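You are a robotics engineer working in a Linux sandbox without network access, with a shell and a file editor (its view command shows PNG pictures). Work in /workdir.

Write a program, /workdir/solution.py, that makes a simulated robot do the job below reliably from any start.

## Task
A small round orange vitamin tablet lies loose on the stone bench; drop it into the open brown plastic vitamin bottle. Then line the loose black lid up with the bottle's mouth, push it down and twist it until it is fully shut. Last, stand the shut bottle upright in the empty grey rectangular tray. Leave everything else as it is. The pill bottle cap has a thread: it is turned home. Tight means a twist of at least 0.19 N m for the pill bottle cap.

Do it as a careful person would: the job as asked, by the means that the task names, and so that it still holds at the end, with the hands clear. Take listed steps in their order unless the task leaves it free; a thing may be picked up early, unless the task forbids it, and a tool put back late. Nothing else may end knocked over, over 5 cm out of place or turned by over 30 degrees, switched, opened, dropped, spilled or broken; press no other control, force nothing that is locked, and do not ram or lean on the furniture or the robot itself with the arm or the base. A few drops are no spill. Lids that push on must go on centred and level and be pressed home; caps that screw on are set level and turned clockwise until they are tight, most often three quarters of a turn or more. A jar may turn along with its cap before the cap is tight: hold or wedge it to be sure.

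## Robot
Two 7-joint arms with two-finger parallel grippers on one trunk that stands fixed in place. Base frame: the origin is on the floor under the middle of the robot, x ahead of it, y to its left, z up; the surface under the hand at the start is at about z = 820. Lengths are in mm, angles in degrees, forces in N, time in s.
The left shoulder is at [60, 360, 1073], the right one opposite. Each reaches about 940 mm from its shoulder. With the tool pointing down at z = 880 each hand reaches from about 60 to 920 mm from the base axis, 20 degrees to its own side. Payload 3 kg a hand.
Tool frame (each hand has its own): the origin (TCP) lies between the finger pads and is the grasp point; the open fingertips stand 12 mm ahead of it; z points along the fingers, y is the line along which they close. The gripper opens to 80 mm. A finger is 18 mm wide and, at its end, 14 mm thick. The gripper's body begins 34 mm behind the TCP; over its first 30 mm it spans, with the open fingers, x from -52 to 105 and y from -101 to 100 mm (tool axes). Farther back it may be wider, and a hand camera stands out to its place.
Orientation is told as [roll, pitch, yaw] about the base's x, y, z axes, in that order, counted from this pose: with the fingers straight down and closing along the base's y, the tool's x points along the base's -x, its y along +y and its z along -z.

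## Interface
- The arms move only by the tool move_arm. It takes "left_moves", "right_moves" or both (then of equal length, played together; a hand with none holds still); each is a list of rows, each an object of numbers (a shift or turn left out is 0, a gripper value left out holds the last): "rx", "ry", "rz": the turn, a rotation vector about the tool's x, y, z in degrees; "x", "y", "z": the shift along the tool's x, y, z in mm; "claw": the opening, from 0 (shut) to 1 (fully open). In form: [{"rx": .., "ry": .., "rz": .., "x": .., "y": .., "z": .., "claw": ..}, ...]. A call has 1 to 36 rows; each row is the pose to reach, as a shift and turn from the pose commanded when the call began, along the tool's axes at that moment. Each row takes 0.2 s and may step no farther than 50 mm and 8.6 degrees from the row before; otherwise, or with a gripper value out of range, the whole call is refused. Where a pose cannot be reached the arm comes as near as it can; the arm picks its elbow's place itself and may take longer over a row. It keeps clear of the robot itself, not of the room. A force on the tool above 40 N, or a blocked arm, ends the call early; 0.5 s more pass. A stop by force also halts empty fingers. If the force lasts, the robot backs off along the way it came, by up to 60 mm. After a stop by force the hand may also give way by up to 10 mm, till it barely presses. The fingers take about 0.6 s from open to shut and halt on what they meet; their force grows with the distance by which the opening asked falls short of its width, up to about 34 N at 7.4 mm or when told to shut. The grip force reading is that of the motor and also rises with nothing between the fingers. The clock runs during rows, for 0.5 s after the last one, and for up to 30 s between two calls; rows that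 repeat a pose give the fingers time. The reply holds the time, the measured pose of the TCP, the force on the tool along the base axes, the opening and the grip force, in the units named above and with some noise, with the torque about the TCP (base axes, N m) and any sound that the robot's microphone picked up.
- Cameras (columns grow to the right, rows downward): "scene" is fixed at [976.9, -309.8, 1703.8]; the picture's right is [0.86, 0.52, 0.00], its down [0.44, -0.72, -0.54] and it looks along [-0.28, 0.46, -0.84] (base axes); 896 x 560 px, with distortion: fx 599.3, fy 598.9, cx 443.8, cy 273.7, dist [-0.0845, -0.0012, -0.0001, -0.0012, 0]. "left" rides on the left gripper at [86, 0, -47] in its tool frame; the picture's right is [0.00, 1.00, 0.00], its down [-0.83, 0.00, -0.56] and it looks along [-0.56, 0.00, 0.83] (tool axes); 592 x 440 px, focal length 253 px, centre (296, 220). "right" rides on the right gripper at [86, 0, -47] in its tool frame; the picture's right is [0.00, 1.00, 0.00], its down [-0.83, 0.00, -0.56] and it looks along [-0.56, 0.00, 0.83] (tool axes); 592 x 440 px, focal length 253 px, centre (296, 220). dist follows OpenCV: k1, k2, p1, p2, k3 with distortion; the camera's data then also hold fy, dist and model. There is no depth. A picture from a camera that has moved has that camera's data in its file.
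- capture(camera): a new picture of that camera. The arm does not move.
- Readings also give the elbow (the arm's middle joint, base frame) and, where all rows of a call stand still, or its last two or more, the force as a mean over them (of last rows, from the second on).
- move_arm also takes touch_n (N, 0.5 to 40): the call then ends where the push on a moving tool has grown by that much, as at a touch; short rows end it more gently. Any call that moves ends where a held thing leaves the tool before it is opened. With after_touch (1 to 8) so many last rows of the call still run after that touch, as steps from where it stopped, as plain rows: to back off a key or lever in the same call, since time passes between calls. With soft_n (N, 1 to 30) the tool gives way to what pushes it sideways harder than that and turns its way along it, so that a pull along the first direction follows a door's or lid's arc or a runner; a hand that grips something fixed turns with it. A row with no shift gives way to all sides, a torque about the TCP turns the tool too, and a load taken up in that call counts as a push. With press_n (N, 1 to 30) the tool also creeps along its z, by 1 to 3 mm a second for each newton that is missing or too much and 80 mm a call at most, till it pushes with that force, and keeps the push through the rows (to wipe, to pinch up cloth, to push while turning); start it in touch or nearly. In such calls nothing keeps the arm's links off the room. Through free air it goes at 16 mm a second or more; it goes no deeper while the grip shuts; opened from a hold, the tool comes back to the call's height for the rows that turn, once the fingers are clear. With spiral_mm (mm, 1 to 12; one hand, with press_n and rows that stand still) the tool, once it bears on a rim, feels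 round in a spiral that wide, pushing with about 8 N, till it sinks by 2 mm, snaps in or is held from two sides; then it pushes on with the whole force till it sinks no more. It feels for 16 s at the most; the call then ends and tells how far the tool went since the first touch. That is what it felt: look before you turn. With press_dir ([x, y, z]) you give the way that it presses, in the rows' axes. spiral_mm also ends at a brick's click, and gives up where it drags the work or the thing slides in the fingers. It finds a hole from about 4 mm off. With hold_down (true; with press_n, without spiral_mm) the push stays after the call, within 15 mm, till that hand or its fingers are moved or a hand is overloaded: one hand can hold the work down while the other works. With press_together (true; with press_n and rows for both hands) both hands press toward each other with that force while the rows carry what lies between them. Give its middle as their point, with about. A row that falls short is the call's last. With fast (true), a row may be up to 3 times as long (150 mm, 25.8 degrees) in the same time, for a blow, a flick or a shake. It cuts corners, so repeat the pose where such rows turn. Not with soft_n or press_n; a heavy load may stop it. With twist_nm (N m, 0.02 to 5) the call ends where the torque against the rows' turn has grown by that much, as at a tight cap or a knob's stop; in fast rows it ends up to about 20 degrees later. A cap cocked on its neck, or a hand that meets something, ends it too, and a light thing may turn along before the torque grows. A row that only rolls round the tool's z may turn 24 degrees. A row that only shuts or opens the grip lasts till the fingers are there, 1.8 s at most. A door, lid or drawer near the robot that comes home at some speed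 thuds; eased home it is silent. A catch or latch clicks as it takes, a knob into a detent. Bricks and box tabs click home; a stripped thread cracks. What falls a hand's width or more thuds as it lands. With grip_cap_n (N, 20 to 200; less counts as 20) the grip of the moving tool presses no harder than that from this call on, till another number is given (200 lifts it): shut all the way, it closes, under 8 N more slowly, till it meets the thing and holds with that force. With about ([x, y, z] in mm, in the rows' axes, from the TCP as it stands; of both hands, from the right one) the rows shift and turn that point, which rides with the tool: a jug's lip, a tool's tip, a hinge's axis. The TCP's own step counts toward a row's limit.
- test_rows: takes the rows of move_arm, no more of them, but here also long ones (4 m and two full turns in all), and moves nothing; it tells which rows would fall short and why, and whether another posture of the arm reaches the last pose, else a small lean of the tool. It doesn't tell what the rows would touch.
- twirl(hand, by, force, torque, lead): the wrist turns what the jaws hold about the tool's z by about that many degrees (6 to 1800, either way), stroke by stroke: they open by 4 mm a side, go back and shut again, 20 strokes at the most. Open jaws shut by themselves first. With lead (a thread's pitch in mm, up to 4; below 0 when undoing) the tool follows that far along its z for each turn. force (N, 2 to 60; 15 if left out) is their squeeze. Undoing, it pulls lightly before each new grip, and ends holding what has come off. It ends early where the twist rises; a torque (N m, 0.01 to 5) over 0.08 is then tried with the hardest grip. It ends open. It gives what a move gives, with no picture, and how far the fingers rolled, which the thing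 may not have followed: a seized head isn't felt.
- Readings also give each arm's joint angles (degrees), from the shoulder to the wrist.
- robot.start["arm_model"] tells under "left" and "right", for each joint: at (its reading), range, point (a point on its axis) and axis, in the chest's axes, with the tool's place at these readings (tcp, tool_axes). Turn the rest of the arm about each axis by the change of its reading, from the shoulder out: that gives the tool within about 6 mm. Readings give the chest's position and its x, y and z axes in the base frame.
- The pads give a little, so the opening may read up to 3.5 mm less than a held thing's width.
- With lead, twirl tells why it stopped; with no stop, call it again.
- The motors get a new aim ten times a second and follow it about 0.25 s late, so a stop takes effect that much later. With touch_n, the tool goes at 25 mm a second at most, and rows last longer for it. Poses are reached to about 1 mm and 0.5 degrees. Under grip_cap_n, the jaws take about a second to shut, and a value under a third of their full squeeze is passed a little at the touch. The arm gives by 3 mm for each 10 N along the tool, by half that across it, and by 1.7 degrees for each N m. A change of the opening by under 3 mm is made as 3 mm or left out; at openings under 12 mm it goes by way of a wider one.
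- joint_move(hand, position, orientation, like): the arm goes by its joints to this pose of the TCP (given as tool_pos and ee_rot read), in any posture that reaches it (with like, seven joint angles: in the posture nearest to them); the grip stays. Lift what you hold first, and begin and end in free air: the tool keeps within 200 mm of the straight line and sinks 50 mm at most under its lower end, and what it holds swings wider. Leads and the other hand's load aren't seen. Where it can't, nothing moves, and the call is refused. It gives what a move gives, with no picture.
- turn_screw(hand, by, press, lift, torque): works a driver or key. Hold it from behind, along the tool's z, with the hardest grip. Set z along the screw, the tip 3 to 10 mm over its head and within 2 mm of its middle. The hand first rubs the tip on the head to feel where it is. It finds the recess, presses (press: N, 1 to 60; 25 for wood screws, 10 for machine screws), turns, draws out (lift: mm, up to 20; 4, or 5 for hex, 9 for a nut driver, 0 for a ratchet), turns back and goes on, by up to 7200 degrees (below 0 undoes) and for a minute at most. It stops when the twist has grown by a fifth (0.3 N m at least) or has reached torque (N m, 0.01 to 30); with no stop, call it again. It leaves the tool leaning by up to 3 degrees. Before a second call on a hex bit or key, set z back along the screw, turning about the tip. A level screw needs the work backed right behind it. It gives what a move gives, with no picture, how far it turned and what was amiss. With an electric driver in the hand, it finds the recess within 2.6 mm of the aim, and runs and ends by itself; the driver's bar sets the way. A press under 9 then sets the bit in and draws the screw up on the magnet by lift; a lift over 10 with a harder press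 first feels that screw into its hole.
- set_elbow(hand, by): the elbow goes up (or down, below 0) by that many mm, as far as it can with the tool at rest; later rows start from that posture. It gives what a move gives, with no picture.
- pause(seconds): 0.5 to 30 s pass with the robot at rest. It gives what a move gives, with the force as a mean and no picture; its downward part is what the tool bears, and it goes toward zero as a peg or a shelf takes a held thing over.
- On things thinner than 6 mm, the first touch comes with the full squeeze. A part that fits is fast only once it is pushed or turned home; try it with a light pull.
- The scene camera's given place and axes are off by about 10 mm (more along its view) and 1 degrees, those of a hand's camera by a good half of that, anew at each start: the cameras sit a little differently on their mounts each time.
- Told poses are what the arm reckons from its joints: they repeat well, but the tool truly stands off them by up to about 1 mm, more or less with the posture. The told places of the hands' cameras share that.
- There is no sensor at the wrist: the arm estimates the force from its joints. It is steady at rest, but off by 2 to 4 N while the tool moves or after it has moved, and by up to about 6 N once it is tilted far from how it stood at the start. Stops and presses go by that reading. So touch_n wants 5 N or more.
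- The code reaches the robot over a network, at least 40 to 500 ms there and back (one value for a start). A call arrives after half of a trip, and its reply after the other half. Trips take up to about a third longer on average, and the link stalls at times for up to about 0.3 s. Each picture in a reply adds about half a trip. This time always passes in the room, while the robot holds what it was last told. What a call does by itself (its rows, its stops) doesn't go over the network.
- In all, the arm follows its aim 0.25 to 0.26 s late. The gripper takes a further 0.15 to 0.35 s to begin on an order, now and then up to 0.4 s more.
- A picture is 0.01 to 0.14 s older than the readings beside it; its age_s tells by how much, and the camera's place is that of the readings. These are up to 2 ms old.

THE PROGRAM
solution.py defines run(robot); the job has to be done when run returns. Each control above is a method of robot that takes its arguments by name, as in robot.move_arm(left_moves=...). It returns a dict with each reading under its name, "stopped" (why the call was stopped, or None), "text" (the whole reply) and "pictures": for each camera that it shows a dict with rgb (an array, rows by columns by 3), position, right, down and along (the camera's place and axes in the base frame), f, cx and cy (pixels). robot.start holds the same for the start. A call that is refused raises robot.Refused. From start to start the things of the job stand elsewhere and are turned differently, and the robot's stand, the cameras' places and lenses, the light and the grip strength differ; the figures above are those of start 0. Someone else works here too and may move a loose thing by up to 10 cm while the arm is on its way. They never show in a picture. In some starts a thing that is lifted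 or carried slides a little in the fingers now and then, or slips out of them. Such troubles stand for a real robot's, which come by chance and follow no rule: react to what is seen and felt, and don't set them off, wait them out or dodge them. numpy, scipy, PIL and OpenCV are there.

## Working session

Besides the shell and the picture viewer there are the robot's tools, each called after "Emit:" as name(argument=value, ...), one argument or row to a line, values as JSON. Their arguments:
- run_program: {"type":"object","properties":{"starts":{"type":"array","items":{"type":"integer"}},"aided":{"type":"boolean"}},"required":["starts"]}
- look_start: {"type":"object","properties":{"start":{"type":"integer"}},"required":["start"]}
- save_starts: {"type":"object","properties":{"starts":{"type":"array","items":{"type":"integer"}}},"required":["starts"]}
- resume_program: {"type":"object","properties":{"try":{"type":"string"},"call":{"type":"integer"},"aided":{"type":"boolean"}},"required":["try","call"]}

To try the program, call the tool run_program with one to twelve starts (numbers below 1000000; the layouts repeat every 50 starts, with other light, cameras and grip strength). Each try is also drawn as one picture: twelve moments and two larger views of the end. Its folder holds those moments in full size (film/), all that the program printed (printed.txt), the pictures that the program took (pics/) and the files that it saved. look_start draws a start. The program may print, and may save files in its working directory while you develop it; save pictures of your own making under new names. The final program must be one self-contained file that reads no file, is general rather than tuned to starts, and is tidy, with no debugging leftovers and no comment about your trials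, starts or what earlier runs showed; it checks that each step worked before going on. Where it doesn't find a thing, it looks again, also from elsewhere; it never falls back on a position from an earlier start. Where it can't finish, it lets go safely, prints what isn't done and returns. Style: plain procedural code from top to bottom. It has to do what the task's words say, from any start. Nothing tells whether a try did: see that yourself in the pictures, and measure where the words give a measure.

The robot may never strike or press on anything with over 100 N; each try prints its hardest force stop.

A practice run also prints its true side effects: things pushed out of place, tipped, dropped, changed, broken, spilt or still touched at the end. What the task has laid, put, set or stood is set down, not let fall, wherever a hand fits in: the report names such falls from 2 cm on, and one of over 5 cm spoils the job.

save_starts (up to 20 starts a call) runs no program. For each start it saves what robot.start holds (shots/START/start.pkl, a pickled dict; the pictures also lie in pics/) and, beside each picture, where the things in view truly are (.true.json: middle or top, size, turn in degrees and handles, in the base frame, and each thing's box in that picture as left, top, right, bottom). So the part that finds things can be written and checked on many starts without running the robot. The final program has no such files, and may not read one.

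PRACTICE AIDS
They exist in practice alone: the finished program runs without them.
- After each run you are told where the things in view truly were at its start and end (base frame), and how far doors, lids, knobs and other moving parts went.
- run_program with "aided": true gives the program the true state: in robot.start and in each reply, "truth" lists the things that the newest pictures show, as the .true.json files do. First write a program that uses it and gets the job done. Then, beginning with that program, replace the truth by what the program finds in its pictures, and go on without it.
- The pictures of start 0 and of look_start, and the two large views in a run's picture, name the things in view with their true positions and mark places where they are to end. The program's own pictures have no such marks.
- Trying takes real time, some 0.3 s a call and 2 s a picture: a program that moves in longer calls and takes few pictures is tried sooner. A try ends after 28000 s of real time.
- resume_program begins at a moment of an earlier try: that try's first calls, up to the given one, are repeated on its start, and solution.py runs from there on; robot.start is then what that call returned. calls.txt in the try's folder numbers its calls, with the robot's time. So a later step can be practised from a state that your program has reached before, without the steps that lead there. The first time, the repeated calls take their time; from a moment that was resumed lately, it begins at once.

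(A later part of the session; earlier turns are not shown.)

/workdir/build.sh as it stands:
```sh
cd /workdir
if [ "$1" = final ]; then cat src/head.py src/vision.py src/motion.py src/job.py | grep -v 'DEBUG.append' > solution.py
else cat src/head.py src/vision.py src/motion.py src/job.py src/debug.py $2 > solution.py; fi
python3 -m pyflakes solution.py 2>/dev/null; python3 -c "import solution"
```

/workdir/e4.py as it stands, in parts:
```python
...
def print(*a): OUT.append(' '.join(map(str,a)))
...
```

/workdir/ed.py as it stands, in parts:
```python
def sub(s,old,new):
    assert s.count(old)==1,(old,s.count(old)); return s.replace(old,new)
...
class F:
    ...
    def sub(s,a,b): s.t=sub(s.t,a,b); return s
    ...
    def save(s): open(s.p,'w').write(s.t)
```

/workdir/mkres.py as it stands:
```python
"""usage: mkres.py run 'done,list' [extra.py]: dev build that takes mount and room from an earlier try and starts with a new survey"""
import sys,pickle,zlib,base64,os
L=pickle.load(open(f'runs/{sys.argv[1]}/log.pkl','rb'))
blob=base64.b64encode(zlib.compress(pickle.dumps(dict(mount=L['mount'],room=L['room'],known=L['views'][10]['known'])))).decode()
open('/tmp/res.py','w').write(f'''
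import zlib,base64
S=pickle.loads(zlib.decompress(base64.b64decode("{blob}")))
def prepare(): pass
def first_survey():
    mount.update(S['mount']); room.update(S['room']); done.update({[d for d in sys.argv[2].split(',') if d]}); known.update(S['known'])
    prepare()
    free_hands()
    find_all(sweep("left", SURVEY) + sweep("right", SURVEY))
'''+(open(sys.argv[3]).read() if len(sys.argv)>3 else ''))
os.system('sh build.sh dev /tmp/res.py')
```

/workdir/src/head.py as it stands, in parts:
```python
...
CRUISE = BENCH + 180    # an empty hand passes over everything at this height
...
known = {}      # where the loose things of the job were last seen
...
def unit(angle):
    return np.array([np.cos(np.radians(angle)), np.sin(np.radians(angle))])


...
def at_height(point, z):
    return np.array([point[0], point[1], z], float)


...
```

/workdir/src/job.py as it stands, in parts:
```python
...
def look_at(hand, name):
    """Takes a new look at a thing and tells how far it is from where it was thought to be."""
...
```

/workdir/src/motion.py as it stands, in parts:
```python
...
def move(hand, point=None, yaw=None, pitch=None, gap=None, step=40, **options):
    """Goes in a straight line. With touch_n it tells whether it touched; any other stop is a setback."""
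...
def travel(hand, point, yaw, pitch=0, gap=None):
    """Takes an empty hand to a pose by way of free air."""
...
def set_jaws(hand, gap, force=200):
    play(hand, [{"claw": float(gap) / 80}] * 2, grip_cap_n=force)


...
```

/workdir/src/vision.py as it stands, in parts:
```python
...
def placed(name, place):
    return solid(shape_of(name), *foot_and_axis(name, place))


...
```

```bash
cd /workdir && cat src/vision.py; cat ed.py show.sh sh2.sh slips.sh; ls runs | tail -30
```

```text
# ---------------------------------------------------------------- cameras

def make_view(picture, hand, pose, gap):
    """A hand camera's picture, scaled so that the bench is about white, with its geometry."""
    rgb = picture["rgb"].astype(np.float32) + 4
    rgb /= np.median(rgb[:280].reshape(-1, 3), axis=0)
    lens = np.array([[picture["f"], 0, picture["cx"]],
                     [0, picture.get("fy", picture["f"]), picture["cy"]], [0, 0, 1]])
    if "dist" in picture:
        rgb = np.maximum(cv2.undistort(rgb, lens, np.array(picture["dist"], float)), 0.01)
    axes = np.array([picture["right"], picture["down"], picture["along"]]).T
    view = {"hand": hand, "rgb": rgb, "lens": lens, "pose": pose, "gap": gap,
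            "place": np.array(picture["position"], float), "axes": Rotation.from_matrix(axes).as_matrix()}
    mask_fingers(view)
    return view


def mask_fingers(view, margin=2):
    """Marks the pixels that show the room and not the hand's own fingers."""
    view["open"] = np.zeros(view["rgb"].shape[:2], np.uint8)
    view["open"][3:-3, 3:-3] = 1
    point, axes = view["pose"]
    inner = view["gap"] / 2 - margin - 1
    for side in (-1, 1):
        corners = [(x * (9 + margin), side * y, z) for x in (-1, 1)
                   for y, z in ((inner, 12 + margin), (inner + 17 + 2 * margin, 12 + margin),
                                (inner - 6, -30), (inner + 50, -30))]
        mask_out(view, point + np.array(corners) @ axes.T)


def mask_out(view, points):
    cv2.fillConvexPoly(view["open"], cv2.convexHull(project(view, points).round().astype(np.int32)), 0)


def camera(view, error=None):
    """The camera's true place and axes, given the error of its mount."""
    error = mount[view["hand"]] if error is None else error
    return (view["place"] + view["axes"] @ error[:3],
            view["axes"] @ Rotation.from_rotvec(error[3:], degrees=True).as_matrix())


def project(view, points):
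    place, axes = camera(view)
    rays = (points - place) @ axes @ view["lens"].T
    return rays[..., :2] / np.maximum(rays[..., 2:], 5)


def onto_bench(view, pixels, error):
    place, axes = camera(view, error)
    rays = np.c_[pixels, np.ones(len(pixels))] @ np.linalg.inv(view["lens"]).T @ axes.T
    return place[:2] + rays[:, :2] * (BENCH - place[2]) / rays[:, 2:]


def top_view(view, image, z, cell=1):
    """The image laid onto the level plane at z, and where that is seen steeply enough."""
    place, axes = camera(view)
    x, y = MAP_CORNER - place[:2]
    warp = view["lens"] @ axes.T @ np.array([[0, cell, x], [cell, 0, y], [0, 0, z - place[2]]])
    rows, columns = MAP_SIZE // cell
    i, j = np.ogrid[:rows, :columns]
    steep = (x + i * cell) ** 2 + (y + j * cell) ** 2 < (2.2 * (place[2] - z)) ** 2
    ahead = warp[2, 0] * j + warp[2, 1] * i + warp[2, 2] > 5
    laid, seen = (cv2.warpPerspective(layer, warp, (columns, rows), borderMode=cv2.BORDER_REPLICATE,
                                      flags=cv2.INTER_LINEAR | cv2.WARP_INVERSE_MAP)
                  for layer in (image, view["open"]))
    return laid, (seen > 0) & steep & ahead


def speckles(view):
    """The bench's grain from above, free of light and shade."""
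    laid, seen = top_view(view, np.log(view["rgb"].mean(2)), BENCH)
    return np.clip(cv2.GaussianBlur(laid, (0, 0), 1.2) - cv2.GaussianBlur(laid, (0, 0), 4), -0.08, 0.08), seen


def match_speckles(views, reach):
    """For each pair of views, the pixels that show the same patches of the bench."""
    grains = [speckles(view) for view in views]
    half, wide = 20, 20 + reach
    matches = []
    for a, b in itertools.combinations(range(len(views)), 2):
        shared = cv2.erode((grains[a][1] & grains[b][1]).astype(np.uint8), np.ones((2 * half, 2 * half)))
        pairs = []
        for i, j in itertools.product(*(range(wide, size - wide - 1, 30) for size in MAP_SIZE)):
            if not shared[i, j]:
                continue
            score = cv2.matchTemplate(grains[b][0][i - wide:i + wide + 1, j - wide:j + wide + 1],
                                      grains[a][0][i - half:i + half + 1, j - half:j + half + 1],
                                      cv2.TM_CCOEFF_NORMED)
            k, m = np.unravel_index(score.argmax(), score.shape)
            if score[k, m] > 0.7 and min(k, m) > 0 and max(k, m) < 2 * reach:
                pairs.append([[i, j, BENCH], [i + k - reach + peak(*score[k - 1:k + 2, m]),
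                                              j + m - reach + peak(*score[k, m - 1:m + 2]), BENCH]])
        if len(pairs) > 3:
            points = np.array(pairs) + at_height(MAP_CORNER, 0)
            matches.append((views[a], project(views[a], points[:, 0]), views[b], project(views[b], points[:, 1])))
    return matches


def calibrate(hand, views):
    """Finds the camera's mount error that makes the bench's grain agree in all views."""
    def mismatch(error):
        gaps = [(onto_bench(a, in_a, error) - onto_bench(b, in_b, error)).ravel() for a, in_a, b, in_b in matches]
        return np.concatenate(gaps + [error * [0.1, 0.1, 0.1, 1, 1, 1]])

    for reach, margin in ((36, 9), (5, 3)):
        for view in views:
            mask_fingers(view, margin)
        matches = match_speckles(views, reach)
        rough = least_squares(mismatch, mount[hand], loss="soft_l1").x
        mount[hand] = least_squares(mismatch, rough, loss="cauchy", f_scale=0.5).x
    left_over = np.abs(mismatch(mount[hand]))
    return len(left_over) > 150 and np.median(left_over) < 0.8


def height_map(views):
    """How high things may stand on each 4 mm cell: space is free along rays that end on bare bench."""
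    grains, plain = [], []
    for view in views:
        grain, seen = speckles(view)
        shade = cv2.GaussianBlur(np.log(top_view(view, view["rgb"][..., 2], BENCH)[0]), (0, 0), 3)
        grains.append(grain)
        plain.append(seen & (shade > -1) & (cv2.morphologyEx(shade, cv2.MORPH_GRADIENT, np.ones((13, 13))) < 0.5))
    power = [cv2.blur(grain * grain, (25, 25)) + 1e-6 for grain in grains]
    bare = [np.zeros(MAP_SIZE, bool) for _ in views]
    for a, b in itertools.combinations(range(len(views)), 2):
        if np.linalg.norm(views[a]["place"] - views[b]["place"]) > 80:
            alike = cv2.blur(grains[a] * grains[b], (25, 25)) > 0.62 * np.sqrt(power[a] * power[b])
            bare[a] |= alike & plain[a] & plain[b]
            bare[b] |= alike & plain[a] & plain[b]
    bare = [(cv2.blur(cells.astype(np.float32), (29, 29))[::4, ::4] > 0.8).astype(np.uint8) for cells in bare]
    filled = np.ones(bare[0].shape, bool)
    heights = np.zeros(bare[0].shape)
    for height in range(0, 130, 10):
        for view, cells in zip(views, bare):
            place = camera(view)[0]
            scale = (place[2] - BENCH) / (place[2] - BENCH - height)
            i, j = (place[:2] - MAP_CORNER) / 4 * (1 - scale)
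            filled &= cv2.warpAffine(cells, np.array([[scale, 0, j], [0, scale, i]]), cells.shape[::-1],
                                     flags=cv2.INTER_NEAREST | cv2.WARP_INVERSE_MAP) == 0
        heights[filled] = height + 10
    share = (heights == 0).mean(1)
    front = np.argmax(share > 0.5 * share.max())
    heights[:front + 4] = 0
    return heights, MAP_CORNER[0] + 4 * front


# ---------------------------------------------------------------- finding things

def solid(shape, foot, axis=UP):
    """Points on the rings of each part of a round thing."""
    across = np.cross(axis, [0.6, 0.64, 0.48])
    across /= np.linalg.norm(across)
    ring = unit(np.arange(0, 360, 5)).T @ np.array([across, np.cross(axis, across)])
    return [np.vstack([foot + height * axis + radius * ring for height, radius in part]) for part in shape]


def outline(view, parts):
    """Visible pixels of a solid's outline, their outward normals and the part that each is on."""
    hulls = [cv2.convexHull(project(view, part).astype(np.float32))[:, 0] for part in parts]
    rows = []
    for number, hull in enumerate(hulls):
        sides = np.roll(hull, -1, 0) - hull
        lengths = np.linalg.norm(sides, axis=1) + 1e-6
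        run = np.cumsum(lengths)
        marks = np.arange(0, run[-1], max(2, run[-1] / 120))
        i = np.minimum(np.searchsorted(run, marks), len(run) - 1)
        tangents = sides[i] / lengths[i, None]
        pixels = hull[i] + tangents * (marks - run[i] + lengths[i])[:, None]
        rows += [(x, y, ty, -tx, number) for (x, y), (tx, ty) in zip(pixels.tolist(), tangents.tolist())
                 if all(cv2.pointPolygonTest(other, (x, y), True) < -1 for other in hulls if other is not hull)]
    rows = np.array(rows).reshape(-1, 5)
    return rows[map_coordinates(view["open"], [rows[:, 1], rows[:, 0]], order=0) > 0], len(rows)


def find_edges(view, parts, reach):
    """Near the outline, where the picture steps from dark to bright in blue: normal, offset, part."""
    rows, count = outline(view, parts)
    steps = np.arange(-reach - 2, reach + 2.1, 0.5)
    probes = rows[:, None, :2] + rows[:, None, 2:4] * steps[:, None]
    level = map_coordinates(view["rgb"][..., 2], [probes[..., 1], probes[..., 0]], order=1, mode="nearest")
    slope = gaussian_filter1d(level, 1.6, axis=1, order=1)
    i, k = np.arange(len(rows)), 4 + (slope * (1 - 0.4 * (steps / reach) ** 2))[:, 4:-4].argmax(1)
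    shift = steps[k] + 0.5 * np.clip(peak(slope[i, k - 1], slope[i, k], slope[i, k + 1]), -1, 1)
    edges = np.c_[rows[:, 2:4], (rows[:, :2] * rows[:, 2:4]).sum(1) + shift, rows[:, 4]]
    return edges[level[i, k - 4] < 0.78 * level[i, k + 4]], len(rows), count


def fit_solid(views, build, guess, reaches):
    """Fits the numbers that build() makes a solid from; also tells the share of its outline that is borne out."""
    def misfit(numbers):
        parts = build(numbers)
        gaps = [edges[edges[:, 3] == k, 2] - (project(view, part) @ edges[edges[:, 3] == k, :2].T).max(0)
                for view, (edges, _, _) in zip(views, found) for k, part in enumerate(parts)]
        return np.concatenate(gaps + [0.02 * (numbers - guess)])

    guess = numbers = np.array(guess, float)
    for reach in (*reaches, 0):
        parts = build(numbers)
        spans = [max(2.5, reach * view["lens"][0, 0] / np.linalg.norm(parts[0].mean(0) - view["place"]))
                 for view in views]
        found = [find_edges(view, parts, span) for view, span in zip(views, spans)]
        numbers = numbers + least_squares(lambda step: misfit(numbers + step), 0 * numbers, loss="cauchy",
                                          f_scale=np.mean(spans) / 5, max_nfev=12, xtol=1e-3).x
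    shown = max(sum(visible for _, visible, _ in found), 0.55 * min(count for _, _, count in found), 1)
    return numbers, (np.abs(misfit(numbers)[:-len(guess)]) < 1.1).sum() / shown


def likeness(view, colour):
    """For each pixel, how well it fits one of the colours orange, black, brown and dark."""
    red, green, blue = cv2.split(cv2.GaussianBlur(view["rgb"], (0, 0), 0.8))
    if colour == "orange":
        return ramp((red - blue) / (red + blue), 0.2, 0.36) * ramp(red, 0.28, 0.48) * ramp(green / red, 0.9, 0.8)
    warm = ramp((red - green) / (red + green), 0.06, 0.16)
    return ramp(green, 0.7, 0.45) * {"black": 1 - warm, "brown": warm, "dark": 1}[colour]


def disc(radius):
    cells = cv2.getStructuringElement(cv2.MORPH_ELLIPSE, (2 * radius + 1, 2 * radius + 1)).astype(np.float32)
    return cells / cells.sum()


def patches(views, colour, z, radius, near, within):
    """The likeliest places of a round patch of that colour at height z."""
    total = weight = 0
    for view in views:
        laid, seen = top_view(view, likeness(view, colour), z, 2)
        total, weight = total + laid * seen, weight + seen.astype(np.float32)
    inner, outer = (cv2.filter2D(total, -1, disc(r)) / (cv2.filter2D(weight, -1, disc(r)) + 0.1)
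                    for r in (round(radius / 2), round(radius * 1.1)))
    score = inner - outer
    x, y = MAP_CORNER[:, None, None] + 2 * np.indices(score.shape)
    score[(np.hypot(x - near[0], y - near[1]) > within) | (x < room["front"] - 25)] = 0
    i, j = np.nonzero((score > 0.12) & (score == cv2.dilate(score, np.ones((11, 11)))))
    return [np.array([x[i[k], j[k]], y[i[k], j[k]]]) for k in np.argsort(-score[i, j])[:8]]


def colour_share(views, colour, parts):
    """How much of the solid's picture has that colour."""
    values = []
    for view in views:
        inside = np.zeros_like(view["open"])
        for part in parts:
            cv2.fillConvexPoly(inside, cv2.convexHull(project(view, part).round().astype(np.int32)), 1)
        values.append(likeness(view, colour)[inside & view["open"] > 0])
    return np.concatenate(values + [[0]]).mean()


def showing(views, point):
    """The views that show a point from fairly near."""
    return [view for view in views if distance(view["place"], point) < max(2.2 * (view["place"][2] - point[2]), 230)
            and map_coordinates(view["open"], project(view, point)[::-1, None], order=0)[0]]


def shape_of(name):
    return CAPPED_BOTTLE if name == "bottle" and "cap on" in done else SHAPES[name]


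def radius_of(name):
    return max(radius for part in shape_of(name) for _, radius in part)


def height_of(name):
    return shape_of(name)[-1][-1][0]


def outside_tray(points, tray):
    """How far points lie outside the tray's rim; below 0 inside it."""
    axes = np.array([unit(tray[2]), unit(tray[2] + 90)])
    return (np.abs((points[..., :2] - tray[:2]) @ axes.T) - TRAY_HALF).max(-1)


def floor_at(place):
    return TRAY_FLOOR if "tray" in known and outside_tray(place[:2], known["tray"]) < 0 else BENCH


def is_lying(place):
    """A place is (x, y) for a thing that stands, (x, y, heading from foot to top) for one on its side."""
    return len(place) == 3


def foot_and_axis(name, place):
    if not is_lying(place):
        return at_height(place, floor_at(place)), UP
    axis = at_height(unit(place[2]), 0)
    return at_height(place, floor_at(place) + radius_of(name)) - axis * height_of(name) / 2, axis


def placed(name, place):
    return solid(shape_of(name), *foot_and_axis(name, place))


def find_round(name, views, near, within, lying):
    """By how much the best fit of the tablet, the cap or the bottle passes muster, and its place or None."""
    colour, least_colour, least_share = {"tablet": ("orange", 0.35, 0.75), "cap": ("black", 0.5, 0.7),
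                                         "bottle": ("brown", 0.07 if "cap on" in done else 0.2, 0.42)}[name]
    z = BENCH + (radius_of(name) if lying else min(height_of(name) - 2, 55))
    reaches = (16, 12, 6, 3) if lying else (12, 6, 3) if name == "bottle" else (6, 3)
    places = [np.array(near[:2], float)] + patches(views, colour, z, radius_of(name), near, within)
    if name == "bottle":
        places += patches(views, "dark", z if lying else MOUTH, 17, near, within)
    margin, best = 0, None
    for place in places:
        some = showing(views, at_height(place, z))
        guesses = [(*place, heading + sum(near[2:])) for heading in range(0, 360, 45)] if lying else [place]
        for guess in guesses if some else []:
            if colour_share(some, colour, placed(name, np.array(guess))) < least_colour / 2:
                continue
            found, share = fit_solid(some, lambda numbers: placed(name, numbers), guess, reaches)
            DEBUG.append((name, found.round(1), round(share, 2), round(colour_share(some, colour, placed(name, found)), 2), len(some)))
            share += 0.15 * (distance(found, near) < 4)
            if share - least_share > margin and colour_share(some, colour, placed(name, found)) > least_colour:
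                margin, best = share - least_share, found
    return margin, best


def along_rim(layer, heading, side):
    """For each place of the tray's middle, the mean of a map of 2 mm cells along one of the tray's four sides."""
    rows, columns = layer.shape
    layer = np.pad(layer.astype(np.float32), 66)
    marks = (unit(heading + 90 * side) * TRAY_HALF[side % 2]
             + np.outer(np.linspace(-0.9, 0.9, 14), unit(heading + 90 * side + 90)) * TRAY_HALF[1 - side % 2])
    return sum(layer[i:i + rows, j:j + columns] for i, j in (marks / 2 + 66).round().astype(int)) / len(marks)


def find_tray(views, near, within):
    """The tray's middle and heading, from the thin bright line of its rim; or None."""
    total = weight = 0
    for view in views:
        laid, seen = top_view(view, np.log(view["rgb"].mean(2)), TRAY_RIM)
        laid = cv2.GaussianBlur(laid, (0, 0), 1.6)
        bends = np.array([cv2.Sobel(laid, -1, dx, dy)[::2, ::2] for dx, dy in ((0, 2), (1, 1), (2, 0))])
        seen = cv2.erode(seen.astype(np.uint8), np.ones((7, 7)))[::2, ::2]
        total, weight = total + seen * bends / (np.linalg.norm(bends, axis=0) + 0.03), weight + seen
    bends = total / np.maximum(weight, 1)
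    cells = MAP_CORNER[:, None, None] + 2 * np.indices(weight.shape)
    away = distance(cells, near)
    best, best_score = None, 0.25
    for heading in np.arange(0, 180, 1.5):
        ridges = [np.tensordot(-np.float32([x * x, 2 * x * y, y * y]), bends, 1)
                  for x, y in (unit(heading), unit(heading + 90))]
        score = np.clip([along_rim(ridges[side % 2], heading, side) for side in range(4)], 0, 0.45).mean(0)
        if len(near) == 3 and abs((heading - near[2] + 90) % 180 - 90) < 2:
            # Where the tray was before, the hidden part of its rim does not count against it.
            shown = np.mean([along_rim(weight > 0, heading, side) for side in range(4)], 0)
            score[away < 4] /= np.maximum(shown[away < 4], 0.3)
        i, j = np.unravel_index((score * (away < within)).argmax(), score.shape)
        DEBUG.append(("tray", *cells[:, i, j], heading, score[i, j]))
        if score[i, j] > best_score:
            best, best_score = np.append(cells[:, i, j], heading), score[i, j]
    return best


def is_upturned(view, place):
    """Whether the cap lies open side up: its far inner wall is then much darker than its near rim."""
    away = unit(bearing(place - view["place"][:2]) + np.arange(-60, 61, 5)).T
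    top = np.full(len(away), floor_at(place) + height_of("cap"))
    wall, rim = (map_coordinates(view["rgb"].mean(2), project(view, np.c_[place + radius * away, top]).T[::-1], order=1)
                 for radius in (13, -17.2))
    return np.median(wall) < 0.55 * np.median(rim)


def find(name, views, near=(0, 0), within=1e4):
    """Looks for a thing in all the views together, then in each alone; in doubt, also as if it had been tipped."""
    for group in [views] + [[view] for view in reversed(views) if len(views) > 1]:
        if name == "tray":
            place = find_tray(group, near, within)
        else:
            margin, place = find_round(name, group, near, within, is_lying(near))
            if margin < 0.2 and name != "tablet":
                tipped_margin, tipped_place = find_round(name, group, near, within, not is_lying(near))
                place = tipped_place if tipped_margin > margin + 0.05 else place
        if place is not None:
            return place
    return None
def sub(s,old,new):
    assert s.count(old)==1,(old,s.count(old)); return s.replace(old,new)
def between(s,a,b,new):
    i=s.index(a); j=s.index(b,i) if b else len(s); return s[:i]+new+s[j:]
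class F:
    def __init__(s,n): s.p=f'/workdir/src/{n}.py'; s.t=open(s.p).read()
    def sub(s,a,b): s.t=sub(s.t,a,b); return s
    def between(s,a,b,c): s.t=between(s.t,a,b,c); return s
    def save(s): open(s.p,'w').write(s.t)
# usage: show.sh run from to   (call numbers)
awk -v a=$2 -v b=$3 '{ if ($1 ~ /^[0-9]+$/ && substr($0,1,4) !~ /^    /) n=$1; if (n>=a && n<=b) print }' runs/$1/out.txt | sed -e 's/_run_module_as_main\///; s/_run_code\///; s/ q\[[^]]*\]//; s/the commanded pose.*//' | cut -c1-${4:-170}
awk -v a=$2 -v b=$3 '{ if ($1 ~ /^[0-9]+$/ && substr($0,1,4) !~ /^    / && $2 != "view") t=$2; if (t>=a && t<=b) print }' runs/$1/out.txt | grep -v "sweep/" | sed -e 's/_run_module_as_main\///; s/_run_code\///; s/the commanded pose.*//; s/ F\[[^]]*\]//' | cut -c1-${4:-175}
for r in "$@"; do echo "== $r"; awk '/close_on\/grasp/ {g=$2" "$5$6$7} /^ *[0-9]+ +[0-9.]+ / {last=$0} /slipped|has slid/ {split(last,a," "); print "  grip",g,"| slip",a[2],a[3],a[5] a[6] a[7]; w=1; n=$4} w && $1=="find" && $2==n {print "     ->",$0; w=0}' runs/$r/out.txt | sed 's/_run_code\///; s/  */ /g'; done
020_start66
020_start67
020_start68
020_start69
021_start61
022_start61
023_start61
024_start62
025_start100
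025_start101
025_start102
025_start103
025_start104
025_start105
025_start106
025_start107
025_start61
025_start65
026_start100
026_start104
026_start108
026_start109
026_start110
026_start111
026_start112
026_start113
026_start114
026_start115
026_start116
026_start117
```

```bash
cd /workdir && python3 - <<'E'
from ed import F
F('job').sub('placed("bottle", known["bottle"])[1:]) < 0.3:','placed("bottle", known["bottle"])[1:]) < 0.55:').save()
E
cat > /tmp/extra.py <<'E'
def prepare():
    b=np.array([688.,348.]); h=115.5; d=unit(h); n=unit(h-90)
    known['bottle']=b
    for k in ('cap','tablet'): known.pop(k,None)
    travel('left',at_height(b+45*d,CRUISE),h-90,0,2)
    move('left',at_height(b+45*d,905),step=15)
    move('left',at_height(b-25*d,905),step=4)
    move('left',at_height(b-25*d,CRUISE),gap=80)
    look_at('left','bottle'); p=known['bottle']; print('lying',p)
    move('left',at_height(p[:2]-42*n,CRUISE),h-90,0,gap=2)
    move('left',at_height(p[:2]-42*n,862),step=10,touch_n=8)
    move('left',at_height(p[:2]+10*n,862),step=2,touch_n=6)
    move('left',at_height(p[:2]-10*n,CRUISE),step=10)
E
python3 mkres.py 026_start110 "tablet in,cap on,cap tight" /tmp/extra.py; tail -8 runs/026_start110/calls.txt
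```

```text
125 223.6 s move_arm
126 225.2 s move_arm
127 226.5 s move_arm
128 227.7 s move_arm
129 229.0 s move_arm
130 229.2 s capture
131 230.2 s capture
132 232.5 s move_arm
```

Emit:
resume_program(
  try="026_start110",
  call=132,
)

```text
start 110: the program ran to its end; ended at 344 s after 55 calls; force stops 0; side effects: none; picture: runs/027_start110/film.png
truly, at the start (base frame, mm): chewable tablet middle [574.0, -243.0, 823.0], turned -26.0 degrees; pill bottle middle [757.0, 10.0, 860.0], turned -115.0 degrees; unit2 drawer3 in tray top [689.0, 348.0, 824.0], turned 26.0 degrees; pill bottle cap middle [680.0, 80.0, 828.0], turned 90.0 degrees; drawer tray middle [689.0, 348.0, 837.0], turned 26.0 degrees
truly, at the end (base frame, mm): pill bottle middle [689.0, 348.0, 864.0], turned -142.0 degrees; unit2 drawer3 in tray top [689.0, 348.0, 824.0], turned 26.0 degrees; pill bottle cap middle [689.0, 348.0, 899.0], turned -102.0 degrees; drawer tray middle [689.0, 348.0, 837.0], turned 26.0 degrees
truly, parts that move: cosmetics fridge door turns from 0 (shut) to 110 (open) degrees: 0 at the start, 0 to 0 on the way, 0 at the end; face care drawer slides from 0 (shut) to 390 (open) mm: 0 at the start, 0 to 0 on the way, 0 at the end; steamer switch turns from -10 (shut) to 10 (open) degrees: -10 at the start, -10 to -10 on the way, -10 at the end; ultrasonic start button slides from 0 (shut) to 3 (open) mm: -0 at the start, -0 to -0 on the way, -0 at the end; lipstick drawer slides from 0 (shut) to 390 (open) mm: 0 at the start, 0 to 0 on the way, 0 at the end; hand care drawer slides from 0 (shut) to 390 (open) mm: 0 at the start, 0 to 0 on the way, 0 at the end; wax heat dial turns from 0 (shut) to 160 (open) degrees: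 0 at the start, 0 to 0 on the way, 0 at the end; foot care drawer slides from 0 (shut) to 390 (open) mm: 0 at the start, 0 to 0 on the way, 0 at the end
244 lying [711.2 295.6]
344 The shut bottle stands in the tray with the tablet in it.
```

```bash
cd /workdir && sh show.sh 027_start110 0 60 | grep -v "sweep/" | head -90
```

```text
  1  234.6 first_survey/prepare/travel l [668.2, 389.0, 998.7] [26. -0.] F[1.3, -0.2, -0.6] w1.9 g0.2 
  2  237.0 first_survey/prepare l [669.3, 388.3, 906.1] [26. -0.] F[1.2, 0.1, -0.3] w1.9 g0.0 
  3  241.5 first_survey/prepare l [698.4, 325.6, 904.9] [26. -0.] F[0.7, -0.6, -0.9] w1.9 g0.0 
  4  243.6 first_survey/prepare l [698.9, 325.6, 999.9] [26. -0.] F[0.4, 0.3, 0.4] w80.0 g0.1 
  5 view 0 left
            bottle [711.2 295.6] 0.58 0.12 1
            bottle [711.2 295.6] 0.58 0.12 1
        find bottle in 1 -> [711.2 295.6]
>>> lying [711.2 295.6]
  6  247.2 first_survey/prepare l [673.3, 277.3, 999.5] [26.  0.] F[1.1, -0.5, -1.4] w1.9 g0.2 
  7  253.7 first_survey/prepare l [673.4, 277.8, 862.7] [26.  0.] F[-1.0, 0.5, -0.2] w1.9 g0.0 
  8  259.5 first_survey/prepare l [715.6, 296.5, 863.5] [26.  1.] F[0.6, -1.3, 1.9] w1.9 g0.0 ["stopped in row 25 (left hand): the force on the tool changed by as much as
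  9  263.2 first_survey/prepare l [703.1, 292.0, 998.4] [26.  0.] F[0.3, 0.2, -1.6] w1.9 g0.0 
 10  265.6 free_hands/park/travel l [481.2, 380.7, 1120.5] [-0. -0.] F[1.5, -1.5, -1.0] w80.0 g0.0 
 12 view 1 left
 14 view 2 left
 16 view 3 left
 18 view 4 left
 20 view 5 left
 23 view 6 right
 25 view 7 right
 27 view 8 right
 29 view 9 right
 31 view 10 right
        find tray in 10 -> [688. 348. 117.]
            bottle [741.6 307.9] 0.53 0.13 5
            bottle [741.6 307.9] 0.53 0.13 5
            bottle [ 526.5 -636.    87.6] 0.38 0.21 1
            bottle [ 525.3 -638.5  274.4] 0.42 0.21 1
        find bottle in 10 -> [741.6 307.9]
 32  308.3 look_into_tray/park/travel r [479.2, -379.5, 1117.8] [0. 0.] F[-0.1, 1.7, -1.0] w80.0 g0.1 
 33  310.3 stand_in_tray/look_into_tray/travel l [618.6, 349.2, 1039.4] [-1. -0.] F[0.4, -1.3, -1.0] w80.0 g0.0 
 34 view 11 left
        find tray in 1 -> [688.  348.  115.5]
 35  313.2 pick/home_in/travel l [741.5, 308.0, 1001.6] [-3.  0.] F[1.6, -0.7, -0.3] w64.0 g0.0 
 36  314.3 pick/home_in/travel l [741.2, 308.0, 997.6] [-3. -0.] F[0.8, -1.1, -0.4] w64.0 g0.0 
 37 view 12 left
            bottle [741.9 308.4] 0.49 0.13 1
            bottle [741.8 308.4] 0.5 0.13 1
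            bottle [741.8 308.4] 0.51 0.13 1
        find bottle in 1 -> [741.8 308.4]
 38  316.3 pick/home_in/travel l [742.4, 308.6, 943.5] [-3.  0.] F[0.5, 0.0, -1.0] w64.0 g0.1 
 39 view 13 left
            bottle [741.9 308.5] 0.54 0.15 1
            bottle [741.9 308.5] 0.54 0.15 1
        find bottle in 1 -> [741.9 308.5]
 40  319.6 stand_in_tray/pick/close_on l [742.2, 308.1, 901.7] [-3.  0.] F[0.7, -0.8, 0.8] w64.0 g0.0 
 41  322.3 close_on/grasp/set_jaws l [742.1, 308.1, 901.9] [-3.  0.] F[-0.1, -0.6, -0.5] w37.0 g17.0 
 42  324.0 stand_in_tray/carry l [741.7, 308.3, 957.5] [-3.  0.] F[1.3, 0.4, -1.5] w37.0 g17.5 
 43  325.6 stand_in_tray/carry l [688.2, 348.6, 956.5] [-3.  0.] F[1.0, -0.8, -2.2] w37.0 g17.1 
 44 view 14 left
        find tray in 1 -> [688.  348.  115.5]
 45  329.4 stand_in_tray/set_down/carry l [688.3, 348.1, 909.2] [-3.  0.] F[0.7, -0.3, -0.9] w37.0 g17.4 
 46  331.6 stand_in_tray/set_down/carry l [688.8, 348.1, 901.5] [-3.  0.] F[0.1, -1.7, -0.3] w37.0 g17.3 ["stopped in row 8 (left hand): the force on the tool changed by 
 47  333.0 set_down/let_go/set_jaws l [688.7, 348.0, 901.5] [-3.  0.] F[0.1, -1.9, -0.7] w46.9 g0.0 
 48  334.6 stand_in_tray/set_down/let_go l [688.1, 348.0, 896.6] [-3.  0.] F[-0.3, 0.3, -0.5] w46.9 g0.1 
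 49  336.1 set_down/let_go/set_jaws l [688.2, 348.0, 896.6] [-3.  0.] F[-0.3, 0.3, -0.4] w63.8 g0.1 
 50  337.6 set_down/withdraw/back_off l [687.9, 348.1, 942.1] [-3.  0.] F[1.5, -0.3, -0.9] w63.8 g0.1 
 51  339.0 stand_in_tray/set_down/withdraw l [687.9, 348.1, 1001.9] [-3.  0.] F[-0.5, -0.9, -1.4] w63.8 g0.0 
 52  340.3 stand_in_tray/look_into_tray/travel l [618.6, 350.0, 1040.3] [-1. -0.] F[0.7, -1.4, -1.7] w79.8 g0.1 
 53 view 15 left
        find tray in 1 -> [688.  348.  115.5]
 54 view 16 left
            bottle [688.1 348.2] 0.76 0.14 1
            bottle [688.1 348.2] 0.76 0.14 1
            bottle [688.1 348.2] 0.76 0.14 1
        find bottle in 1 -> [688.1 348.2]
 55  343.8 free_hands/park/travel l [480.0, 378.6, 1119.9] [-0.  0.] F[0.8, -0.8, -0.9] w79.8 g0.1 
>>> The shut bottle stands in the tray with the tablet in it.
```

```bash
cd /workdir && cat > /tmp/extra.py <<'E'
def prepare():
    b=np.array([688.5,348.]); h=115.5; d=unit(h); n=unit(h-90); y=h-180
    known['bottle']=b
    for k in ('cap','tablet'): known.pop(k,None)
    travel('left',at_height(b,CRUISE),y,0,60)
    move('left',at_height(b,902),step=15)
    set_jaws('left',0)
    move('left',at_height(b,930),step=15)
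    move('left',at_height(b+35*d+36*n,930),y,55,step=15)
    move('left',at_height(b+35*d+36*n,892),y,55,step=5,touch_n=8)
    set_jaws('left',50)
    move('left',at_height(b+35*d+36*n,CRUISE),y,55,step=15)
    move('left',at_height(b-15*n,CRUISE),y,0,gap=2)
    move('left',at_height(b-25*n,850),step=10,touch_n=8)
    move('left',at_height(b+3*n,850),step=2,touch_n=6)
    move('left',at_height(b-10*n,CRUISE),step=10)
E
python3 mkres.py 026_start110 "tablet in,cap on,cap tight" /tmp/extra.py
```

```text
(no output)
```

Emit:
resume_program(
  try="026_start110",
  call=132,
)

```text
start 110: the program ran to its end; ended at 319 s after 51 calls; force stops 0; side effects: none; picture: runs/028_start110/film.png
truly, at the start (base frame, mm): chewable tablet middle [574.0, -243.0, 823.0], turned -26.0 degrees; pill bottle middle [757.0, 10.0, 860.0], turned -115.0 degrees; unit2 drawer3 in tray top [689.0, 348.0, 824.0], turned 26.0 degrees; pill bottle cap middle [680.0, 80.0, 828.0], turned 90.0 degrees; drawer tray middle [689.0, 348.0, 837.0], turned 26.0 degrees
truly, at the end (base frame, mm): pill bottle middle [688.0, 348.0, 864.0], turned -139.0 degrees; unit2 drawer3 in tray top [689.0, 348.0, 824.0], turned 26.0 degrees; pill bottle cap middle [688.0, 349.0, 899.0], turned -99.0 degrees; drawer tray middle [689.0, 348.0, 837.0], turned 26.0 degrees
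truly, parts that move: lipstick drawer slides from 0 (shut) to 390 (open) mm: 0 at the start, 0 to 0 on the way, 0 at the end; ultrasonic start button slides from 0 (shut) to 3 (open) mm: -0 at the start, -0 to -0 on the way, -0 at the end; hand care drawer slides from 0 (shut) to 390 (open) mm: 0 at the start, 0 to 0 on the way, 0 at the end; wax heat dial turns from 0 (shut) to 160 (open) degrees: 0 at the start, 0 to 0 on the way, 0 at the end; cosmetics fridge door turns from 0 (shut) to 110 (open) degrees: 0 at the start, 0 to 0 on the way, 0 at the end; face care drawer slides from 0 (shut) to 390 (open) mm: 0 at the start, 0 to 0 on the way, 0 at the end; steamer switch turns from -10 (shut) to 10 (open) degrees: -10 at the start, -10 to -10 on the way, -10 at the end
241 ['stopped in row 3 (left hand): the held thing left the tool; the commanded pose is now the measured one']
241 Setback: the left hand was stopped: stopped in row 3 (left hand): the held thing left the tool; the commanded pose is now the measured one
318 The shut bottle stands in the tray with the tablet in it.
```

```bash
cd /workdir && cat > /tmp/extra.py <<'E'
def prepare():
    b=np.array([688.5,348.]); h=115.5; d=unit(h); n=unit(h-90); y=h-180
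    known['bottle']=b
    for k in ('cap','tablet'): known.pop(k,None)
    for _ in range(4):
        try:
            travel('left',at_height(b,CRUISE),y,0,60)
            move('left',at_height(b,902),step=15,touch_n=10)
            set_jaws('left',0)
            move('left',at_height(b,930),step=15)
            break
        except Setback as e: print(e); set_jaws('left',60)
    move('left',at_height(b+35*d+36*n,930),y,55,step=15)
    move('left',at_height(b+35*d+36*n,892),y,55,step=5,touch_n=8)
    set_jaws('left',50)
    move('left',at_height(b+35*d+36*n,CRUISE),y,55,step=15)
    move('left',at_height(b-15*n,CRUISE),y,0,gap=2)
    move('left',at_height(b-25*n,850),step=10,touch_n=8)
    move('left',at_height(b+3*n,850),step=2,touch_n=6)
    move('left',at_height(b-10*n,CRUISE),step=10)
E
python3 mkres.py 026_start110 "tablet in,cap on,cap tight" /tmp/extra.py
```

```text
(no output)
```

Emit:
resume_program(
  try="026_start110",
  call=132,
)

```text
start 110: the program ran to its end; ended at 1423 s after 541 calls; force stops 0; side effects: unit2 drawer3 in tray was pushed out of place; picture: runs/029_start110/film.png
truly, at the start (base frame, mm): chewable tablet middle [574.0, -243.0, 823.0], turned -26.0 degrees; pill bottle middle [757.0, 10.0, 860.0], turned -115.0 degrees; unit2 drawer3 in tray top [689.0, 348.0, 824.0], turned 26.0 degrees; pill bottle cap middle [680.0, 80.0, 828.0], turned 90.0 degrees; drawer tray middle [689.0, 348.0, 837.0], turned 26.0 degrees
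truly, at the end (base frame, mm): pill bottle middle [693.0, 70.0, 866.0], turned 131.0 degrees; unit2 drawer3 in tray top [696.0, -27.0, 824.0], turned 26.0 degrees; pill bottle cap middle [684.0, 88.0, 895.0], turned 173.0 degrees
truly, parts that move: lipstick drawer slides from 0 (shut) to 390 (open) mm: 0 at the start, 0 to 0 on the way, 0 at the end; ultrasonic start button slides from 0 (shut) to 3 (open) mm: -0 at the start, -0 to -0 on the way, -0 at the end; hand care drawer slides from 0 (shut) to 390 (open) mm: 0 at the start, 0 to 0 on the way, 0 at the end; wax heat dial turns from 0 (shut) to 160 (open) degrees: 0 at the start, 0 to 0 on the way, 0 at the end; cosmetics fridge door turns from 0 (shut) to 110 (open) degrees: 0 at the start, 0 to 0 on the way, 0 at the end; face care drawer slides from 0 (shut) to 390 (open) mm: 0 at the start, 0 to 0 on the way, 0 at the end; steamer switch turns from -10 (shut) to 10 (open) degrees: -10 at the start, -10 to -10 on the way, -10 at the end
456 Setback: the tray is not where it was
594 Setback: the fingers met something before they reached the bottle
746 Setback: the bottle is not where it was
827 Setback: the bottle is not where it was
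883 Setback: the bottle is not where it was
938 Setback: the bottle is not where it was
993 Setback: the bottle is not where it was
1054 Setback: the bottle is not where it was
1122 Setback: the bottle is not where it was
1181 Setback: the bottle is not where it was
1240 Setback: the bottle is not where it was
1295 Setback: the bottle is not where it was
1353 Setback: the bottle is not where it was
1414 Setback: the bottle is not where it was
1423 Not done: in tray
```

```bash
cd /workdir && sh sh2.sh 029_start110 260 600 150 | grep -v " view \|park/" | head -150
```

```text
 10  261.9 first_survey/prepare l [665.3, 336.9, 849.6] [-65.   0.] w2.2 g0.0 q[ -9  28  11 115  -8  38 -57] 
 11  265.8 first_survey/prepare l [690.8, 349.3, 850.0] [-65.   0.] w2.2 g0.0 q[ -9  32  11 109  -8  40 -58] 
 12  270.0 first_survey/prepare l [679.3, 344.1, 999.8] [-65.   0.] w2.2 g0.1 q[-10  16  13 108  -4  56 -60] 
        find tray in 10 -> [688.  348.  115.5]
            bottle [713.4 387.5 121. ] 0.53 0.51 5
            bottle [721.7 375.4 302.8] 0.4 0.5 5
        find bottle in 10 -> [713.4 387.5 121. ]
 36  318.0 tip_up/home_in/travel l [708.8, 397.5, 1000.5] [-59.  -0.] w63.7 g0.1 q[-13  22  11 100  -5  59 -59] 
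 37  319.4 tip_up/home_in/travel l [708.5, 396.2, 957.9] [-59.   0.] w63.7 g0.0 q[-12  24  10 103  -5  54 -59] 
            bottle [715.  390.9 111.3] 0.49 0.4 1
            bottle [713.2 389.  299.4] 0.53 0.4 1
            bottle [714.9 391.1 111.3] 0.52 0.4 1
            bottle [713.3 389.1 291.7] 0.69 0.4 1
            bottle [713.1 388.9 293.2] 0.58 0.4 1
        find bottle in 1 -> [713.3 389.1 291.7]
 39  323.2 tip_up/home_in/travel l [708.3, 395.9, 999.8] [-59.   0.] w63.7 g0.1 q[-13  22  11 100  -4  58 -60] 
 40  328.6 tip_up/home_in/travel l [717.0, 379.5, 1000.7] [112.   0.] w63.7 g0.0 q[  9  23 -12  99   5  59 107] 
 41  329.9 tip_up/home_in/travel l [717.0, 380.4, 957.5] [112.  -0.] w63.7 g0.0 q[  9  26 -12 100   6  55 106] 
            bottle [716.  388.8 471.5] 0.41 0.52 1
            bottle [723.9 371.4 469.6] 0.4 0.42 1
            bottle [698.2 422.1 303.5] 0.36 0.29 1
            bottle [701.4 416.8 470. ] 0.4 0.38 1
        find bottle in 1 -> [716.  388.8 471.5]
 43  335.3 tip_up/home_in/travel l [716.9, 380.0, 1000.0] [112.  -0.] w63.7 g0.0 q[  9  23 -12  98   6  60 106] 
 44  340.9 tip_up/home_in/travel l [712.4, 397.8, 999.5] [291.  -0.] w63.7 g0.0 q[-13  22  11  99  -5  59 -69] 
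 45  342.2 tip_up/home_in/travel l [712.0, 398.3, 958.0] [-69.   0.] w63.7 g0.1 q[-13  25  11 102  -6  54 -68] 
            bottle [714.7 390.8 471.9] 0.53 0.38 1
            bottle [713.1 388.8 652.6] 0.61 0.38 1
            bottle [711.  387.7 664.3] 0.4 0.38 1
            bottle [714.8 390.7 472.3] 0.51 0.38 1
            bottle [713.  388.7 653.2] 0.53 0.38 1
            bottle [736.2 345.9 658.4] 0.41 0.36 1
            bottle [727.3 364.5 659.8] 0.39 0.46 1
        find bottle in 1 -> [713.1 388.8 652.6]
 47  346.0 tip_up/home_in/travel l [717.4, 379.5, 958.2] [-67.   0.] w63.7 g0.0 q[-11  26  11 100  -6  54 -65] 
            bottle [713.3 389.3 651.9] 0.44 0.42 1
            bottle [714.2 391.6 831.6] 0.44 0.42 1
            bottle [713.3 389.3 652.4] 0.53 0.42 1
            bottle [714.2 391.6 831.6] 0.44 0.42 1
            bottle [726.7 365.7 659.9] 0.57 0.52 1
            bottle [705.5 409.6 660.4] 0.38 0.27 1
            bottle [698.3 424.6 832.8] 0.36 0.19 1
        find bottle in 1 -> [713.3 389.3 652.4]
 49  350.0 tip_up/home_in/travel l [717.2, 380.0, 903.3] [-67.   0.] w63.7 g0.0 q[-13  30  12 102  -8  48 -64] 
            bottle [713.5 388.7 651.8] 0.44 0.33 1
            bottle [712.7 389.3 839.3] 0.64 0.34 1
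            bottle [713.4 388.7 652. ] 0.45 0.33 1
            bottle [715.3 390.5 831.8] 0.44 0.33 1
        find bottle in 1 -> [712.7 389.3 839.3]
 51  355.1 tip_up/home_in/travel l [707.3, 397.8, 958.0] [-61.  -0.] w63.7 g0.0 q[-14  24  12 103  -6  54 -60] 
            bottle [712.6 389.5 839.8] 0.58 0.4 1
            bottle [ 713.4  389.1 1011.7] 0.67 0.39 1
            bottle [714.9 391.1 831.4] 0.52 0.38 1
            bottle [ 714.6  389.9 1019.2] 0.52 0.38 1
            bottle [ 713.3  389.  1020.1] 0.5 0.39 1
        find bottle in 1 -> [ 713.4  389.1 1011.7]
 53  358.9 tip_up/home_in/travel l [717.6, 379.7, 957.6] [-68.  -0.] w63.7 g0.0 q[-13  26  13 100  -7  54 -66] 
            bottle [ 713.9  389.5 1016.5] 0.51 0.41 1
            bottle [ 714.1  391.3 1191.5] 0.45 0.41 1
            bottle [ 713.2  389.  1012.1] 0.45 0.41 1
            bottle [ 712.2  389.5 1199. ] 0.57 0.42 1
            bottle [ 713.2  389.  1012.3] 0.48 0.41 1
            bottle [ 712.4  389.5 1199.9] 0.51 0.42 1
        find bottle in 1 -> [ 712.2  389.5 1199. ]
 55  362.6 tip_up/home_in/travel l [707.6, 398.4, 958.3] [-61.   0.] w63.7 g0.0 q[-14  24  12 103  -6  54 -61] 
            bottle [ 712.4  389.5 1200.2] 0.61 0.4 1
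            bottle [ 712.8  388.8 1373.3] 0.55 0.39 1
            bottle [ 712.4  389.5 1200.2] 0.61 0.4 1
            bottle [ 713.1  388.9 1373.1] 0.67 0.39 1
            bottle [ 713.4  389.  1374. ] 0.68 0.39 1
        find bottle in 1 -> [ 713.4  389.  1374. ]
 57  366.4 tip_up/home_in/travel l [717.6, 380.0, 957.7] [-66.   0.] w63.7 g0.0 q[-13  26  13 101  -7  54 -64] 
            bottle [ 713.   388.7 1373.4] 0.45 0.42 1
            bottle [ 714.2  391.3 1551.6] 0.41 0.41 1
            bottle [ 713.   388.7 1373.4] 0.48 0.42 1
            bottle [ 712.5  389.6 1560.7] 0.43 0.43 1
            bottle [ 712.9  388.7 1373.5] 0.49 0.42 1
        find bottle in 1 -> [ 712.9  388.7 1373.5]
 59  369.9 tip_up/home_in/travel l [716.7, 379.1, 903.5] [-66.   0.] w63.7 g0.0 q[-12  30  12 102  -8  48 -62] 
            bottle [ 713.2  388.7 1372.8] 0.52 0.34 1
            bottle [ 715.5  390.8 1551.4] 0.46 0.34 1
            bottle [ 713.6  388.9 1371.8] 0.41 0.34 1
            bottle [ 712.6  389.4 1559.3] 0.61 0.36 1
        find bottle in 1 -> [ 712.6  389.4 1559.3]
 61  374.5 tip_up/home_in/travel l [707.6, 398.3, 958.0] [-61.   0.] w63.7 g0.0 q[-14  24  12 103  -6  54 -61] 
            bottle [ 712.3  389.2 1559.4] 0.61 0.4 1
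            bottle [ 713.1  388.7 1733. ] 0.55 0.39 1
            bottle [ 712.5  389.3 1559.7] 0.59 0.41 1
            bottle [ 713.   388.7 1733.1] 0.55 0.39 1
            bottle [ 713.   388.6 1733.4] 0.52 0.39 1
        find bottle in 1 -> [ 712.3  389.2 1559.4]
 63  378.4 tip_up/home_in/travel l [707.1, 398.1, 903.8] [-60.   0.] w63.7 g0.1 q[-13  29  11 104  -7  47 -60] 
            bottle [ 715.5  391.1 1551.7] 0.41 0.32 1
            bottle [ 714.6  390.6 1553.3] 0.56 0.32 1
        find bottle in 1 -> [ 714.6  390.6 1553.3]
 65  383.2 tip_up/home_in/travel l [707.2, 397.6, 999.8] [-60.   0.] w63.7 g0.0 q[-14  21  12 101  -5  58 -61] 
 66  388.5 tip_up/home_in/travel l [711.0, 399.7, 1000.4] [113.   0.] w63.7 g0.0 q[  7  22 -12 100   5  59 107] 
 67  389.9 tip_up/home_in/travel l [710.7, 400.1, 957.8] [113.   0.] w63.7 g0.0 q[  7  25 -12 102   6  54 106] 
            bottle [ 720.4  375.5 1556.4] 0.41 0.46 1
            bottle [ 707.9  398.  1732.3] 0.39 0.54 1
            bottle [ 719.5  375.3 1559.4] 0.44 0.47 1
            bottle [ 744.5  328.7 1549.9] 0.37 0.11 1
            bottle [ 696.8  426.2 1551. ] 0.42 0.37 1
            bottle [ 721.6  375.7 1551.1] 0.37 0.43 1
        find bottle in 1 -> [ 719.5  375.3 1559.4]
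 69  395.1 tip_up/home_in/travel l [710.0, 400.0, 999.9] [113.   0.] w63.7 g0.0 q[  7  22 -12 100   5  59 106] 
 70  400.5 tip_up/home_in/travel l [715.7, 384.4, 1000.2] [-61.  -0.] w63.7 g0.0 q[-12  23  11  98  -5  59 -60] 
 71  401.8 tip_up/home_in/travel l [714.5, 383.9, 957.6] [-60.  -0.] w63.7 g0.1 q[-12  25  11 101  -6  54 -59] 
            bottle [ 712.4  389.6 1559.5] 0.5 0.41 1
            bottle [ 713.7  389.3 1735.3] 0.44 0.41 1
            bottle [ 714.4  391.5 1550.8] 0.4 0.4 1
            bottle [ 713.3  389.1 1731.7] 0.58 0.4 1
            bottle [ 713.3  388.9 1733. ] 0.47 0.41 1
        find bottle in 1 -> [ 713.3  389.1 1731.7]
 73  405.4 tip_up/home_in/travel l [716.5, 380.0, 957.9] [-68.   0.] w63.7 g0.0 q[-13  26  12 101  -6  54 -66] 
            bottle [ 713.2  389.1 1733.4] 0.48 0.42 1
            bottle [ 714.3  391.7 1911.4] 0.4 0.42 1
            bottle [ 713.3  389.1 1733.5] 0.62 0.42 1
            bottle [ 714.3  391.6 1911.8] 0.4 0.42 1
            bottle [ 713.3  389.2 1732.6] 0.57 0.42 1
            bottle [ 734.8  350.5 1739.9] 0.41 0.42 1
        find bottle in 1 -> [ 713.3  389.1 1733.5]
 75  409.4 tip_up/home_in/travel l [717.5, 379.9, 903.5] [-68.   0.] w63.7 g0.1 q[-12  30  11 102  -8  48 -65] 
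            bottle [ 713.1  388.7 1732.1] 0.43 0.34 1
            bottle [ 712.3  389.3 1919. ] 0.68 0.36 1
            bottle [ 712.8  388.5 1733. ] 0.46 0.34 1
            bottle [ 712.3  389.3 1919. ] 0.68 0.36 1
            bottle [ 713.1  388.7 1732.2] 0.44 0.34 1
        find bottle in 1 -> [ 712.3  389.3 1919. ]
 77  413.8 tip_up/home_in/travel l [707.4, 397.9, 957.7] [-61.   0.] w63.7 g0.1 q[-13  24  10 103  -5  53 -61] 
            bottle [ 712.6  389.5 1919.7] 0.59 0.4 1
            bottle [ 713.3  388.9 2094.2] 0.51 0.39 1
            bottle [ 712.6  389.5 1920.2] 0.58 0.39 1
            bottle [ 713.1  388.9 2093.1] 0.58 0.39 1
            bottle [ 713.   388.8 2093.5] 0.57 0.39 1
            bottle [ 729.7  360.7 2101.9] 0.37 0.47 1
        find bottle in 1 -> [ 712.6  389.5 1919.7]
 79  417.7 tip_up/home_in/travel l [707.6, 398.4, 903.9] [-61.  -0.] w63.7 g0.0 q[-12  29  10 104  -6  48 -60] 
            bottle [ 715.3  390.9 1911.3] 0.45 0.31 1
            bottle [ 713.5  388.7 2091.9] 0.4 0.31 1
            bottle [ 715.3  390.9 1911.3] 0.46 0.31 1
            bottle [ 713.3  388.7 2092.1] 0.38 0.3 1
            bottle [ 712.1  389.4 1919. ] 0.6 0.32 1
            bottle [ 713.5  388.7 2091.8] 0.4 0.31 1
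            bottle [ 714.7  390.8 2270.6] 0.4 0.31 1
        find bottle in 1 -> [ 712.1  389.4 1919. ]
 81  422.1 stand_in_tray/tip_up/close_on l [699.6, 411.1, 879.0] [-61.  24.] w63.7 g0.0 q[-32  30  25 113  20  32 -87] 
 82  424.5 stand_in_tray/tip_up/close_on l [707.2, 397.8, 845.9] [-61.  24.] w63.7 g0.0 q[-29  35  24 111  18  30 -87] 
 83  430.5 close_on/grasp/set_jaws l [707.2, 397.9, 845.8] [-61.  24.] w44.5 g18.5 q[-29  35  24 111  18  29 -87] 
 84  432.2 stand_in_tray/tip_up l [707.4, 398.1, 886.9] [-61.  24.] w44.5 g19.1 q[-30  30  25 112  19  33 -85] 
```

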